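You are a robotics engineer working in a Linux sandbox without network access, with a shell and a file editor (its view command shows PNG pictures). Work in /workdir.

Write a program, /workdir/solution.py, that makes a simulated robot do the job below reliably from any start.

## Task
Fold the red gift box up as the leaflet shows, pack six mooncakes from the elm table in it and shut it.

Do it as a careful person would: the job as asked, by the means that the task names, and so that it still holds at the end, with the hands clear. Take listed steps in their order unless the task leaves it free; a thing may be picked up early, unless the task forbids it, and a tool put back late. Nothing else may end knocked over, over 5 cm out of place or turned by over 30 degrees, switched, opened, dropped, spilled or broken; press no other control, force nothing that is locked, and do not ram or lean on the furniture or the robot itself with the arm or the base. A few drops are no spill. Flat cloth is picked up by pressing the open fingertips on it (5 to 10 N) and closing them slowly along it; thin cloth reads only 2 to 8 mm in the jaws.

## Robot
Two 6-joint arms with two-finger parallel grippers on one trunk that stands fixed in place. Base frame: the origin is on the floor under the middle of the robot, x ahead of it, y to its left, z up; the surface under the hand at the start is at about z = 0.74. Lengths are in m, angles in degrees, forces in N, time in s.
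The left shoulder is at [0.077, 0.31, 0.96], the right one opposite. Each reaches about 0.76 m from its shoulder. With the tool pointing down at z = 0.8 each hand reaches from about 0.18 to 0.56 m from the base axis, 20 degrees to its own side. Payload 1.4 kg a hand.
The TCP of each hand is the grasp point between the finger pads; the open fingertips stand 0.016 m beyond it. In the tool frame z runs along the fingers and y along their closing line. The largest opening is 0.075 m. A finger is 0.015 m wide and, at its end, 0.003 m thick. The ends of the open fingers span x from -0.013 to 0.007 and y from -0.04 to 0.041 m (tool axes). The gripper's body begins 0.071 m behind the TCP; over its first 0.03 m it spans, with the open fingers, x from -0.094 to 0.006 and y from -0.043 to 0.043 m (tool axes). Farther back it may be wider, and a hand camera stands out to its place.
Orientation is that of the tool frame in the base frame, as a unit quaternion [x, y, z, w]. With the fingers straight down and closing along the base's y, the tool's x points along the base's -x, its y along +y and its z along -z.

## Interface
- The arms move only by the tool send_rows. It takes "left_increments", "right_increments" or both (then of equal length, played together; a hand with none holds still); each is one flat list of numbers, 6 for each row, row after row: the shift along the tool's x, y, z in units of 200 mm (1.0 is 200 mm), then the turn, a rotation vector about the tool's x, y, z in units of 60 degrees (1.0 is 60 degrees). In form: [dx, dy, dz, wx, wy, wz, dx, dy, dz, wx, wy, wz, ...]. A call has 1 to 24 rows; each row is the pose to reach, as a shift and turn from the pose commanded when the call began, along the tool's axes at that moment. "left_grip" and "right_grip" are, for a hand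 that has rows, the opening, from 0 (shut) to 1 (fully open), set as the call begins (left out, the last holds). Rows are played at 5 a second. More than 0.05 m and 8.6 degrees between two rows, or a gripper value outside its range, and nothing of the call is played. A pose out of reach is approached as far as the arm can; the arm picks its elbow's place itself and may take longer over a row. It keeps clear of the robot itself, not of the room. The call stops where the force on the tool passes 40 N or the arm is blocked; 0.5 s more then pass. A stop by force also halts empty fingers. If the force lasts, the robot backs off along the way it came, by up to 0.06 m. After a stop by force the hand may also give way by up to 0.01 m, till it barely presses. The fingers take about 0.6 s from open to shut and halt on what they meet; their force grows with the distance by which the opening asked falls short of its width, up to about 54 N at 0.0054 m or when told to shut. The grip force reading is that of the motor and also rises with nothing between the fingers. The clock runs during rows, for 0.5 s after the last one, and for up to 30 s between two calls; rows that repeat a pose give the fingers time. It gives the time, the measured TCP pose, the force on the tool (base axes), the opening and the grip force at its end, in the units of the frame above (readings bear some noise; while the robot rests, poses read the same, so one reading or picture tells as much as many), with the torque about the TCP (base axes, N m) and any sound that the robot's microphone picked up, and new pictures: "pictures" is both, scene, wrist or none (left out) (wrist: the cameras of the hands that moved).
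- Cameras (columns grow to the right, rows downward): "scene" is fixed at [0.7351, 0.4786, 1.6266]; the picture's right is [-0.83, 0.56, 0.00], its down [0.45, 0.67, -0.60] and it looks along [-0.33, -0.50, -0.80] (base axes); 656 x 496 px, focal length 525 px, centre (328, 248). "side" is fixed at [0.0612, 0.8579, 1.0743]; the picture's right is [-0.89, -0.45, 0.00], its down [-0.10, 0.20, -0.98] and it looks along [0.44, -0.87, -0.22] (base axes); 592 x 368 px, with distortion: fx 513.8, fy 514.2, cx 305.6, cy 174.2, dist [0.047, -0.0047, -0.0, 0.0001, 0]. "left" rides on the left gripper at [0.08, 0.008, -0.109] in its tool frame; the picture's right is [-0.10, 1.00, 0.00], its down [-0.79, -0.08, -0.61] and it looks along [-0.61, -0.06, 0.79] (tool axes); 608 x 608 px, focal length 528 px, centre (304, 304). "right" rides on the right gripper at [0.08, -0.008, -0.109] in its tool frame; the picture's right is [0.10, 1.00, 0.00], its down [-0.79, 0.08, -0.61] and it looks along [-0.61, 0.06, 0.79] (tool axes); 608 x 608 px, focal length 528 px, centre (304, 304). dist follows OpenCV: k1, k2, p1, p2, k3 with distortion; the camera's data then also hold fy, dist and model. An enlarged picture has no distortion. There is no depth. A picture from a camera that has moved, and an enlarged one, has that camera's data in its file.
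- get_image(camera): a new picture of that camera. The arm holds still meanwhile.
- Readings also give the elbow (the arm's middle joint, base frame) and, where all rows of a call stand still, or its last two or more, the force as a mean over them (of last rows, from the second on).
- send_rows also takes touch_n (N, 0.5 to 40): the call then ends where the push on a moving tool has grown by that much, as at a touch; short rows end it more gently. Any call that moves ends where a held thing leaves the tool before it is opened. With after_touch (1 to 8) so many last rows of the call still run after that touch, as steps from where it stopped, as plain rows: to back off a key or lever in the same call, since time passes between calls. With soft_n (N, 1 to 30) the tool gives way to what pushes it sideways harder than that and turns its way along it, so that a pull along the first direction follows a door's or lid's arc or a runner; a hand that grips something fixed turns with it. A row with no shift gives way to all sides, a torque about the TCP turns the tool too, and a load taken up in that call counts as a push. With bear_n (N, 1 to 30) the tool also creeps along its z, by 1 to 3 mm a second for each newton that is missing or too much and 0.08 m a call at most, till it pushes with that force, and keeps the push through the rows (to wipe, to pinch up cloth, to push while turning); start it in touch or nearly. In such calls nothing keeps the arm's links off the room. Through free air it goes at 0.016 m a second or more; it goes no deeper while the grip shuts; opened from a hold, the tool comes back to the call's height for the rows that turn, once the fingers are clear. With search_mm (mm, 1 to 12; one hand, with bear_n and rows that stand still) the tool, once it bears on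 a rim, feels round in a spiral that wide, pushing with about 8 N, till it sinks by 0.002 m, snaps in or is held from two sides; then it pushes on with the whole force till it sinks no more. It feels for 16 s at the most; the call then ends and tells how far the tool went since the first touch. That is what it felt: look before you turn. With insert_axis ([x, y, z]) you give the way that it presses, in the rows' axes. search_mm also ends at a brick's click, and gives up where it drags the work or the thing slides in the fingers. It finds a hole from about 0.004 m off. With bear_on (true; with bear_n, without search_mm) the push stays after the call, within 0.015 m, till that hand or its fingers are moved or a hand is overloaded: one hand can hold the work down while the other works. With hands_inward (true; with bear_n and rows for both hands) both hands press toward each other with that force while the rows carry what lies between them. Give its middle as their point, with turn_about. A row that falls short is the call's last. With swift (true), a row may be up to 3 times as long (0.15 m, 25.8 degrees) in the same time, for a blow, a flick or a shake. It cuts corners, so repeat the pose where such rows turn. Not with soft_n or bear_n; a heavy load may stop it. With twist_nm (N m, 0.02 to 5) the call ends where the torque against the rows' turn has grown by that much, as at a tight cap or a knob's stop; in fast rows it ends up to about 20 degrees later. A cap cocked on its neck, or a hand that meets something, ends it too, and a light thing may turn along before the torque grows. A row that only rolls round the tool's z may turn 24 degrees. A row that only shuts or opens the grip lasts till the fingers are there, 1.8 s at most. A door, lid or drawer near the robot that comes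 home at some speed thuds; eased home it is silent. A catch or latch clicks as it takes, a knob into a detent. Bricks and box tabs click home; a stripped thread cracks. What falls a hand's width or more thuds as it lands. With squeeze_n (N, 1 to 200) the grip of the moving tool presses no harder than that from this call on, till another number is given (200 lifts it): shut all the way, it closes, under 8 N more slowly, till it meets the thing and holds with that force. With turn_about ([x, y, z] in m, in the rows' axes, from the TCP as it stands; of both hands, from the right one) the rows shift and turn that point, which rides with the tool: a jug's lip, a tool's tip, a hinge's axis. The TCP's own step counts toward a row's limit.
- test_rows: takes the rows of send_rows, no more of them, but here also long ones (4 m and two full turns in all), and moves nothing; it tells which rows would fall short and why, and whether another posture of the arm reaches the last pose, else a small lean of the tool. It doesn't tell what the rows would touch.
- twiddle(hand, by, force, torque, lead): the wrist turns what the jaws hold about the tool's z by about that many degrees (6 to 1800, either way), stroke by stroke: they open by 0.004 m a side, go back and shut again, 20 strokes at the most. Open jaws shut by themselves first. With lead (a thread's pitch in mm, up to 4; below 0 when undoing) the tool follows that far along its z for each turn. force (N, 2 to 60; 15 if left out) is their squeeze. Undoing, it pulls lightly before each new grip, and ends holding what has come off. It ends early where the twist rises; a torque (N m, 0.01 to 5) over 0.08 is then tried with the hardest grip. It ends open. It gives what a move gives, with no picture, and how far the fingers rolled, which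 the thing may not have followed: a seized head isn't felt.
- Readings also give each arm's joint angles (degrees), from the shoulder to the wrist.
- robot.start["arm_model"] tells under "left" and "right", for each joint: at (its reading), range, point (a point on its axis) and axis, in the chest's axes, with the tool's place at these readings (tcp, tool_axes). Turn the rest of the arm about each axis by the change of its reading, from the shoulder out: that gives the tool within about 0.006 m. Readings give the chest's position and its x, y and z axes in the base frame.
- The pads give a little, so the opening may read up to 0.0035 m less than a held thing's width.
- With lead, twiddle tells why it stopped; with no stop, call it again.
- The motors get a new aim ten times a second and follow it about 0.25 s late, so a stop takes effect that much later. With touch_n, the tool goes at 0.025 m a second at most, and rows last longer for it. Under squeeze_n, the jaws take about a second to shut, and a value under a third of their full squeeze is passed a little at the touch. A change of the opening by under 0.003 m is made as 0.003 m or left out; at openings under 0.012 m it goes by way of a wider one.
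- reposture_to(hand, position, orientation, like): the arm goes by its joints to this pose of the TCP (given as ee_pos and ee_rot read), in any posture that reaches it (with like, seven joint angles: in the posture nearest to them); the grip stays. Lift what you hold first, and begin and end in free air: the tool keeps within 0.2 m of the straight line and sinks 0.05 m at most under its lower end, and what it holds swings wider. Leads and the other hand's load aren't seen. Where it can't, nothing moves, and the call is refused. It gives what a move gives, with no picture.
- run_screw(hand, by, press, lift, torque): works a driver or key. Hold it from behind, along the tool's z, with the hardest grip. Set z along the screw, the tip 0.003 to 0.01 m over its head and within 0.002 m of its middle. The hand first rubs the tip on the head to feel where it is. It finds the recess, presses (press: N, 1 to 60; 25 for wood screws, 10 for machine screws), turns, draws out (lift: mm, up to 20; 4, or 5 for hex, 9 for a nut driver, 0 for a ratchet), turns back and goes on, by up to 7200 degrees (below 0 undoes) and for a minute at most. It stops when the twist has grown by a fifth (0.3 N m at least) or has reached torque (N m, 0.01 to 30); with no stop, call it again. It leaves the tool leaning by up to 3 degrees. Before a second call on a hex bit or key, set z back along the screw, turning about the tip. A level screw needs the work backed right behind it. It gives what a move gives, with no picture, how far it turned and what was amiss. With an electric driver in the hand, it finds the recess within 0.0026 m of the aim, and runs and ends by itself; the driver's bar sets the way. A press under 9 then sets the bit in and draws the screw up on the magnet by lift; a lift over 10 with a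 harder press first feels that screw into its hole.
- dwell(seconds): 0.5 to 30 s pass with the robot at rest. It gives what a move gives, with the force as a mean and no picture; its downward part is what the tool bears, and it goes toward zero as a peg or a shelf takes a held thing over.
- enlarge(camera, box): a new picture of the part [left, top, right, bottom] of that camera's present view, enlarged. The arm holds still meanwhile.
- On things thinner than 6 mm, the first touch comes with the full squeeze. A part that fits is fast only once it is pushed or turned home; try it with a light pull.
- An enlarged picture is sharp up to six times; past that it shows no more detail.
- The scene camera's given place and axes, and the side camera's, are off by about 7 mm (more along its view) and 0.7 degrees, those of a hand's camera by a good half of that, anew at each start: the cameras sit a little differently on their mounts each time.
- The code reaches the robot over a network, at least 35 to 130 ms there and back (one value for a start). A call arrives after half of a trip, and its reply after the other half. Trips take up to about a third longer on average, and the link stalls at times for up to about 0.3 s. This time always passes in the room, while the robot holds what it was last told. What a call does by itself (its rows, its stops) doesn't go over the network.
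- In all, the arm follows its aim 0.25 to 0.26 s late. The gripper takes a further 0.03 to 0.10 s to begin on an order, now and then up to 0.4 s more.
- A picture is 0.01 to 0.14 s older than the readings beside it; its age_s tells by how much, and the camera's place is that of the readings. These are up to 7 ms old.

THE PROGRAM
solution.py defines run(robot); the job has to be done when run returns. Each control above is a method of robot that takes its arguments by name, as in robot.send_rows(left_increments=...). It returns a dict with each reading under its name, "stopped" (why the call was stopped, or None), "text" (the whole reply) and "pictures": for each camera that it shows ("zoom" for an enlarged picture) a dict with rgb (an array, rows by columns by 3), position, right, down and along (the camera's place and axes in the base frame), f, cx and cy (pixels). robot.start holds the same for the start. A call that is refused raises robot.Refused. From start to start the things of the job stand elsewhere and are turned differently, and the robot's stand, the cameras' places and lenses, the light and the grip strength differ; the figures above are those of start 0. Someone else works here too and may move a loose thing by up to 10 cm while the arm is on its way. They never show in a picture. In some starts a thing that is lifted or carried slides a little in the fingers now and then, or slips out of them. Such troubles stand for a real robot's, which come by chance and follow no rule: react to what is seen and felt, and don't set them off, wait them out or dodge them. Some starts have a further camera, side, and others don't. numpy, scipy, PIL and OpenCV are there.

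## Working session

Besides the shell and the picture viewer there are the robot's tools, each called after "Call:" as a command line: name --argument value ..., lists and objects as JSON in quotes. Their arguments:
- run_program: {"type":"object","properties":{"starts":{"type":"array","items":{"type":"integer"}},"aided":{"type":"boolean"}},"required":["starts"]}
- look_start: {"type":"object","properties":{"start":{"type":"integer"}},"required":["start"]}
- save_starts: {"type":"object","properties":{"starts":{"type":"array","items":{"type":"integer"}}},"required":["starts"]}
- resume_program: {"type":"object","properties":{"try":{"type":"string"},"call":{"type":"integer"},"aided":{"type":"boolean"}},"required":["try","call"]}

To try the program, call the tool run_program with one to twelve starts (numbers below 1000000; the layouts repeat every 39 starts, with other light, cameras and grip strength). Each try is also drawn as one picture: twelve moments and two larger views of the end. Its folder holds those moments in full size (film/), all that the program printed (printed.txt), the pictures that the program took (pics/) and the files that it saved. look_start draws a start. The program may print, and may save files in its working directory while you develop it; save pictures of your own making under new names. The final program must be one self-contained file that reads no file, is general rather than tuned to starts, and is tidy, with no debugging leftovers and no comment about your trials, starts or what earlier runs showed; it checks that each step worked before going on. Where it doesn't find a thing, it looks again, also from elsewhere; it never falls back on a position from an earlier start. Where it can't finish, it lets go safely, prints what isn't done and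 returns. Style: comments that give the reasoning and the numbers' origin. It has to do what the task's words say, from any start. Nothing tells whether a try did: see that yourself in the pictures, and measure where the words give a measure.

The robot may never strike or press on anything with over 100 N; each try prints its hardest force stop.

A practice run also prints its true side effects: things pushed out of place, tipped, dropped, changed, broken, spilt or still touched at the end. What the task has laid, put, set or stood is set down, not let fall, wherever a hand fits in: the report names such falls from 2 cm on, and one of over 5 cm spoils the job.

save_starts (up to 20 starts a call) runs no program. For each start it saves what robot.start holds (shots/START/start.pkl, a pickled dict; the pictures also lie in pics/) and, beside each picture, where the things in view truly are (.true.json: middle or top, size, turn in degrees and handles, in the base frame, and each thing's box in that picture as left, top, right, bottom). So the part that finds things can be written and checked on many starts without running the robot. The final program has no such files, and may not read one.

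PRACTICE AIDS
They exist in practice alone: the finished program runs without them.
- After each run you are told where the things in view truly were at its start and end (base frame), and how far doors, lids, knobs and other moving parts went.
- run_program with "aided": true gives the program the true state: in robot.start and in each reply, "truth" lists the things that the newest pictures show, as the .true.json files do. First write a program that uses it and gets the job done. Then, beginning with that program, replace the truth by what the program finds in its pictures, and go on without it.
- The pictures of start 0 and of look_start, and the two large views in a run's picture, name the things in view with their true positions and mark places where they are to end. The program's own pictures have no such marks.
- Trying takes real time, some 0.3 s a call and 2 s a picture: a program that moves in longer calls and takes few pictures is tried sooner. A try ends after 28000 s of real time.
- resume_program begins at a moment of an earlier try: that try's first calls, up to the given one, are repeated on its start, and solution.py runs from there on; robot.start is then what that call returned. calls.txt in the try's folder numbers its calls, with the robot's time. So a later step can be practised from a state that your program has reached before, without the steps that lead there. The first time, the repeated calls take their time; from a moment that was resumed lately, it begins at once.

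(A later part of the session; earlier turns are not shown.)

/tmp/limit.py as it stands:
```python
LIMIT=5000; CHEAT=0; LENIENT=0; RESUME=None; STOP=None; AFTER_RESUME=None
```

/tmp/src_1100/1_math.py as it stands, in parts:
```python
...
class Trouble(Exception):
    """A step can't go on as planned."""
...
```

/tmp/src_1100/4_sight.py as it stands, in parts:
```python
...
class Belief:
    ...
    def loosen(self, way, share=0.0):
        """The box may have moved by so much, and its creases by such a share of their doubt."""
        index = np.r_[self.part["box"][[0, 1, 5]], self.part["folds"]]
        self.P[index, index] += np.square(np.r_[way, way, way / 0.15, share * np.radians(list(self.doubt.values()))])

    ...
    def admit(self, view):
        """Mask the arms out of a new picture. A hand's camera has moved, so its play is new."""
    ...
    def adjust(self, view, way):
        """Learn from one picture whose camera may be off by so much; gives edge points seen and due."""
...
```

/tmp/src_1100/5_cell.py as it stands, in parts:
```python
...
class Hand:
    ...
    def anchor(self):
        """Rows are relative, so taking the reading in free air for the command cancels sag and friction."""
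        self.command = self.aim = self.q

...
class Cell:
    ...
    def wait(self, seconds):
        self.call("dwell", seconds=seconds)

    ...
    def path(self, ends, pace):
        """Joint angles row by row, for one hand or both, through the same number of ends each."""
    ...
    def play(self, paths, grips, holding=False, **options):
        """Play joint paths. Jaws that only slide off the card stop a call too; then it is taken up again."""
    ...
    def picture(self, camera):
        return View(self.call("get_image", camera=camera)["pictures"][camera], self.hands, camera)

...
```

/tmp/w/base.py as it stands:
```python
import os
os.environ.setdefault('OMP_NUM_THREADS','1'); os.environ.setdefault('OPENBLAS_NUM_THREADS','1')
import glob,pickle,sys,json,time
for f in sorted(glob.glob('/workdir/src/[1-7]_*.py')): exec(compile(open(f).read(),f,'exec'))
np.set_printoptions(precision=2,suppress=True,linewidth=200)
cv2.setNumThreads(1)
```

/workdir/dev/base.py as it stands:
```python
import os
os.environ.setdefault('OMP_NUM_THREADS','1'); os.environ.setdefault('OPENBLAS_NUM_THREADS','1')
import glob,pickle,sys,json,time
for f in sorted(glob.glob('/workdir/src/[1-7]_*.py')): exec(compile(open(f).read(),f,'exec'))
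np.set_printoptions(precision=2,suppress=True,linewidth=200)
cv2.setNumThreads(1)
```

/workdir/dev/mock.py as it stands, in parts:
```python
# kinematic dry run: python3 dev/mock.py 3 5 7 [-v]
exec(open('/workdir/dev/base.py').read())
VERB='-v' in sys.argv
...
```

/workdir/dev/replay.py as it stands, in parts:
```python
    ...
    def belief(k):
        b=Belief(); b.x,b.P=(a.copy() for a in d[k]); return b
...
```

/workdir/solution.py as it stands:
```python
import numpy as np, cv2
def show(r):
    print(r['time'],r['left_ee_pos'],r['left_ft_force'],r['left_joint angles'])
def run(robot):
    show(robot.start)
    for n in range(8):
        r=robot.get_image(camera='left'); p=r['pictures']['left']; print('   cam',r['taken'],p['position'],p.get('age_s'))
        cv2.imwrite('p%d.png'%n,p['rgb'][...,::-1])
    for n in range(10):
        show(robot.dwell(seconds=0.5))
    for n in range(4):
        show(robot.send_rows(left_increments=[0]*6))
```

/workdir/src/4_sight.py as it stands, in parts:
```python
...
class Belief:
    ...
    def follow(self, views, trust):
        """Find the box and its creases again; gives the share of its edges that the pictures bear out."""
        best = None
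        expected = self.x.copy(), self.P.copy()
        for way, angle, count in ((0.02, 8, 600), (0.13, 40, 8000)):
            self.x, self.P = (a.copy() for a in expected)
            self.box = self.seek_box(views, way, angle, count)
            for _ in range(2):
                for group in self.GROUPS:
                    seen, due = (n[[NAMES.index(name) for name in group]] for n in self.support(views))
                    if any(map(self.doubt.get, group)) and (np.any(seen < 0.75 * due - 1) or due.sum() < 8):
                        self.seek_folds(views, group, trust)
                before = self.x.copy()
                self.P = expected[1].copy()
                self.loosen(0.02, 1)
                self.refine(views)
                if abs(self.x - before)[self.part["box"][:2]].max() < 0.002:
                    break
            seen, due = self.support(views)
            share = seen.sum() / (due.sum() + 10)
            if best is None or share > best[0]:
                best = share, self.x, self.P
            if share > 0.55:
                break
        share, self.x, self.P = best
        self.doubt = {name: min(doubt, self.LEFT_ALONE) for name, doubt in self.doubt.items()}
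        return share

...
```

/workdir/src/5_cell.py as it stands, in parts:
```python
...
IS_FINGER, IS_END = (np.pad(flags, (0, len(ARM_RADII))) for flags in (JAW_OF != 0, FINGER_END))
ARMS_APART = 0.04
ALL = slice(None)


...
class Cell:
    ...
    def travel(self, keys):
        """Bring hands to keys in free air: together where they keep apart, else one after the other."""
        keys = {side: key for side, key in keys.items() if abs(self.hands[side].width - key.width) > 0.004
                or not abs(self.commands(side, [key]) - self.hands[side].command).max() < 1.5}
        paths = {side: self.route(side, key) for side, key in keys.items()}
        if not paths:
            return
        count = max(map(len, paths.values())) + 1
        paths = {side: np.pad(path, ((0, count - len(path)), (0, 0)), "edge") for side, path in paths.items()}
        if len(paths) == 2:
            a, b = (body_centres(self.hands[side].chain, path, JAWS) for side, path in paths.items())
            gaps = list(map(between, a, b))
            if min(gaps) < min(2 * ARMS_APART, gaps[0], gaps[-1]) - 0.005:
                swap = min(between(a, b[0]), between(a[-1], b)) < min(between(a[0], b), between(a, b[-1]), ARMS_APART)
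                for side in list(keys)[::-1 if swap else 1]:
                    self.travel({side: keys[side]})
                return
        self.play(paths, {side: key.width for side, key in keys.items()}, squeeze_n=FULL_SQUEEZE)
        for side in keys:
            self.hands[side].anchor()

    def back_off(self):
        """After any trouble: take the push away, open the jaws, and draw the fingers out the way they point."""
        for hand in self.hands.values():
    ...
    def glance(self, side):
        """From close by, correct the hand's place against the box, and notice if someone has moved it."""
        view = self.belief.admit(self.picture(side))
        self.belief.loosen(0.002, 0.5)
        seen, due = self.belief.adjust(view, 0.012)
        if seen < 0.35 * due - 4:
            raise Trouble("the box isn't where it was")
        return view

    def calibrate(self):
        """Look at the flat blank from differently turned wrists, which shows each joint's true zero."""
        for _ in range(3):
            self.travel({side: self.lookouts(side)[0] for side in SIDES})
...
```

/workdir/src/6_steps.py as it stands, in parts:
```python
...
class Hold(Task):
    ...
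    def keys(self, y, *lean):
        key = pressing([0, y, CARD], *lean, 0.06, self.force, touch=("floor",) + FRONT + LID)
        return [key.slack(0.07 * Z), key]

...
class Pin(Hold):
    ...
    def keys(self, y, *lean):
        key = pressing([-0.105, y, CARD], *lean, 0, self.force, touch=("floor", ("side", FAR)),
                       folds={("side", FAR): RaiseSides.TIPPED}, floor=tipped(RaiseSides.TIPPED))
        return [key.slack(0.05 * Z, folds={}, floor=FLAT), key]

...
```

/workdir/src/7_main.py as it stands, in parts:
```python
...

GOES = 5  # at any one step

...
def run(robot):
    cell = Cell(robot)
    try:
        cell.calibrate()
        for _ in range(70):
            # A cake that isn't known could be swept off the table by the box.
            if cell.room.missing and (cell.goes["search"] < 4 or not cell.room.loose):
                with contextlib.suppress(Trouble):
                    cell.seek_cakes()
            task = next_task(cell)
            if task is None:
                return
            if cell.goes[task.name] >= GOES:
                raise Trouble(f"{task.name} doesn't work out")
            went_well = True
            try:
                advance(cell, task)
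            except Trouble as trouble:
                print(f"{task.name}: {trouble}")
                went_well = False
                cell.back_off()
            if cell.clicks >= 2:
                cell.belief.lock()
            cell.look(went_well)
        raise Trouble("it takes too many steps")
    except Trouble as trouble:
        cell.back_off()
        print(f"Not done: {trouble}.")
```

```bash
cd /workdir
cat > /tmp/e2.py <<'EOF'
import sys
sys.path.insert(0,'/workdir/dev'); from ed import *
sub(5,'''        self.play(paths, {side: key.width for side, key in keys.items()}, squeeze_n=FULL_SQUEEZE)
        for side in keys:
            self.hands[side].anchor()
''','''        self.play(paths, {side: key.width for side, key in keys.items()}, squeeze_n=FULL_SQUEEZE)
        if min(self.hands[side].q[2] for side in keys) < STRETCHED:
            self.wait(SETTLING)
        for side in keys:
            self.hands[side].anchor()
''',1)
sub(5,'''ARMS_APART = 0.04
''','''ARMS_APART = 0.04
STRETCHED, SETTLING = 50, 3.5  # with its elbow straighter than this, an arm takes seconds to come to rest
''',1)
sub(5,'''        view = self.belief.admit(self.picture(side))
        self.belief.loosen(0.002, 0.5)
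        seen, due = self.belief.adjust(view, 0.012)
        if seen < 0.35 * due - 4:
            raise Trouble("the box isn't where it was")
        return view
''','''        self.belief.loosen(0.002, 0.5)
        for way in (0.012, 0.02):
            seen, due = self.belief.adjust(self.belief.admit(self.picture(side)), way)
            if seen >= 0.35 * due - 4:
                return
            self.wait(SETTLING)
            self.hands[side].anchor()
        raise Trouble("the box isn't where it was")
''',1)
sub(7,'GOES = 5  # at any one step','GOES = 7  # at any one step',1)
sub(7,'range(70)','range(90)',1)
EOF
python3 /tmp/e2.py; grep -n "glance" src/*.py dev/harness.py dev/mock.py | cut -c1-170; cat dev/b.sh; ls dev | tr '\n' ' '
```

```text
src/5_cell.py:408:    def glance(self, side):
src/5_cell.py:546:            cell.glance(aid.side)
src/5_cell.py:548:        cell.glance(way.side)
src/6_steps.py:623:        cell.glance("left")
src/6_steps.py:635:        cell.glance("left")
src/6_steps.py:708:        cell.glance(way.side)
src/6_steps.py:955:                cell.glance(side)
dev/harness.py:74:        if name!='glance' and Dv.box is not None:
dev/harness.py:77:        if name=='glance':
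dev/harness.py:78:            print('## glance',a,text,err or '',Dv.adj,file=_log,flush=True)
dev/harness.py:79:            if err and str(Dv.task).startswith('cake') and LENIENT: say('   glance failed (ignored)',Dv.adj); err=res=None
dev/harness.py:88:for _n in ('look','glance','calibrate'): watched(_n)
dev/mock.py:50:def m_glance(c,side,*a,**k): c.robot.pics+=1
dev/mock.py:51:Cell.calibrate,Cell.look,Cell.glance=m_cal,m_look,m_glance
#!/bin/bash
# dev build: b.sh LIMIT [python assignments...]   e.g. b.sh 3000 'CHEAT=1' 'RESUME="/workdir/runs/x/cp/50.pkl"' 'STOP=lambda s,d:d.steps>=2'
cd /workdir; { echo "LIMIT=$1; CHEAT=0; LENIENT=0; RESUME=None; STOP=None; AFTER_RESUME=None"; shift; for a in "$@"; do echo "$a"; done; } > /tmp/limit.py
dev/mk.sh src/[1-7]_*.py /tmp/limit.py dev/dog.py dev/harness.py
apex.py b.sh ba.py base.py cakes.py core.py cp.py dog.py e1.py e10.py e11.py e12.py e13.py e14.py e15.py e16.py e17.py e18.py e19.py e2.py e20.py e21.py e22.py e23.py e24.py e25.py e26.py e27.py e28.py e29.py e3.py e30.py e31.py e32.py e33.py e34.py e35.py e36.py e37.py e38.py e39.py e4.py e40.py e41.py e42.py e43.py e44.py e45.py e46.py e47.py e48.py e49.py e5.py e50.py e51.py e52.py e53.py e54.py e55.py e56.py e57.py e6.py e7.py e8.py e9.py ed.py est.py explain.py fitcol.py fitcol2.py fitcol3.py flat.py geo.py harness.py kin.py lag.py last.sh leaf.py mk.sh mock.py mock0.py model.py mont.py o.sh off.py p.sh pack.py plot.py pnp.py rect.py replay.py rig0.py rig1.py rig2.py seg.py seg.sh seq.py shape.py sk.py sk2.py sk_old.py sk_pinch.py stiff.py stiff2.py study.py study.txt study2.py t1.py tab.py tabz.py top.py vis.py x.sh y.sh 
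```

```bash
cd /workdir; cat > /tmp/e3.py <<'EOF'
import sys
sys.path.insert(0,'/workdir/dev'); from ed import *
sub(5,'''        for way in (0.012, 0.02):
            seen, due = self.belief.adjust(self.belief.admit(self.picture(side)), way)
''','''        for _ in range(2):
            seen, due = self.belief.adjust(self.belief.admit(self.picture(side)), 0.012)
''',1)
EOF
python3 /tmp/e3.py; timeout 500 python3 dev/mock.py 32 3 2>&1 | tail -8 | cut -c1-250; dev/b.sh 5000; tail -5 solution.py | cut -c1-150
```

```text
== 32 box [0.422, 0.037] 181.0 edge 0.27 end -0.44 leaflet x 0.69 6 cakes
   RaiseSides Carry sN Carry sF Carry beN Carry beF feN feF CreaseRim RollFront LiftLid Carry wF Carry wN Carry flap c1 c2 c3 c4 c5 c6 ShutLid PressLid
   sim 806 s, 339 calls, 127 pics, cpu 22
== 3 box [0.36, -0.035] 192.0 edge 0.15 end -0.54 leaflet x 0.52 6 cakes
   Drag RaiseSides sN sF Carry beN beF feN feF Carry CreaseRim RollFront LiftLid Carry wF:0.4 Carry wN flap c1 c2 c3 c4 c5 c6 ShutLid PressLid
   sim 773 s, 320 calls, 119 pics, cpu 27
def run(robot):
    try: _run(robot); say('END')
    except SystemExit: pass
    except Exception: say(traceback.format_exc()); raise
    finally: say('[sim %.0f calls %d real %.0f cpu %.0f rss %d]'%(Dv.t,Dv.n,time.time()-Dv.t0,time.process_time(),__import__('resource').getrusage(0).
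```

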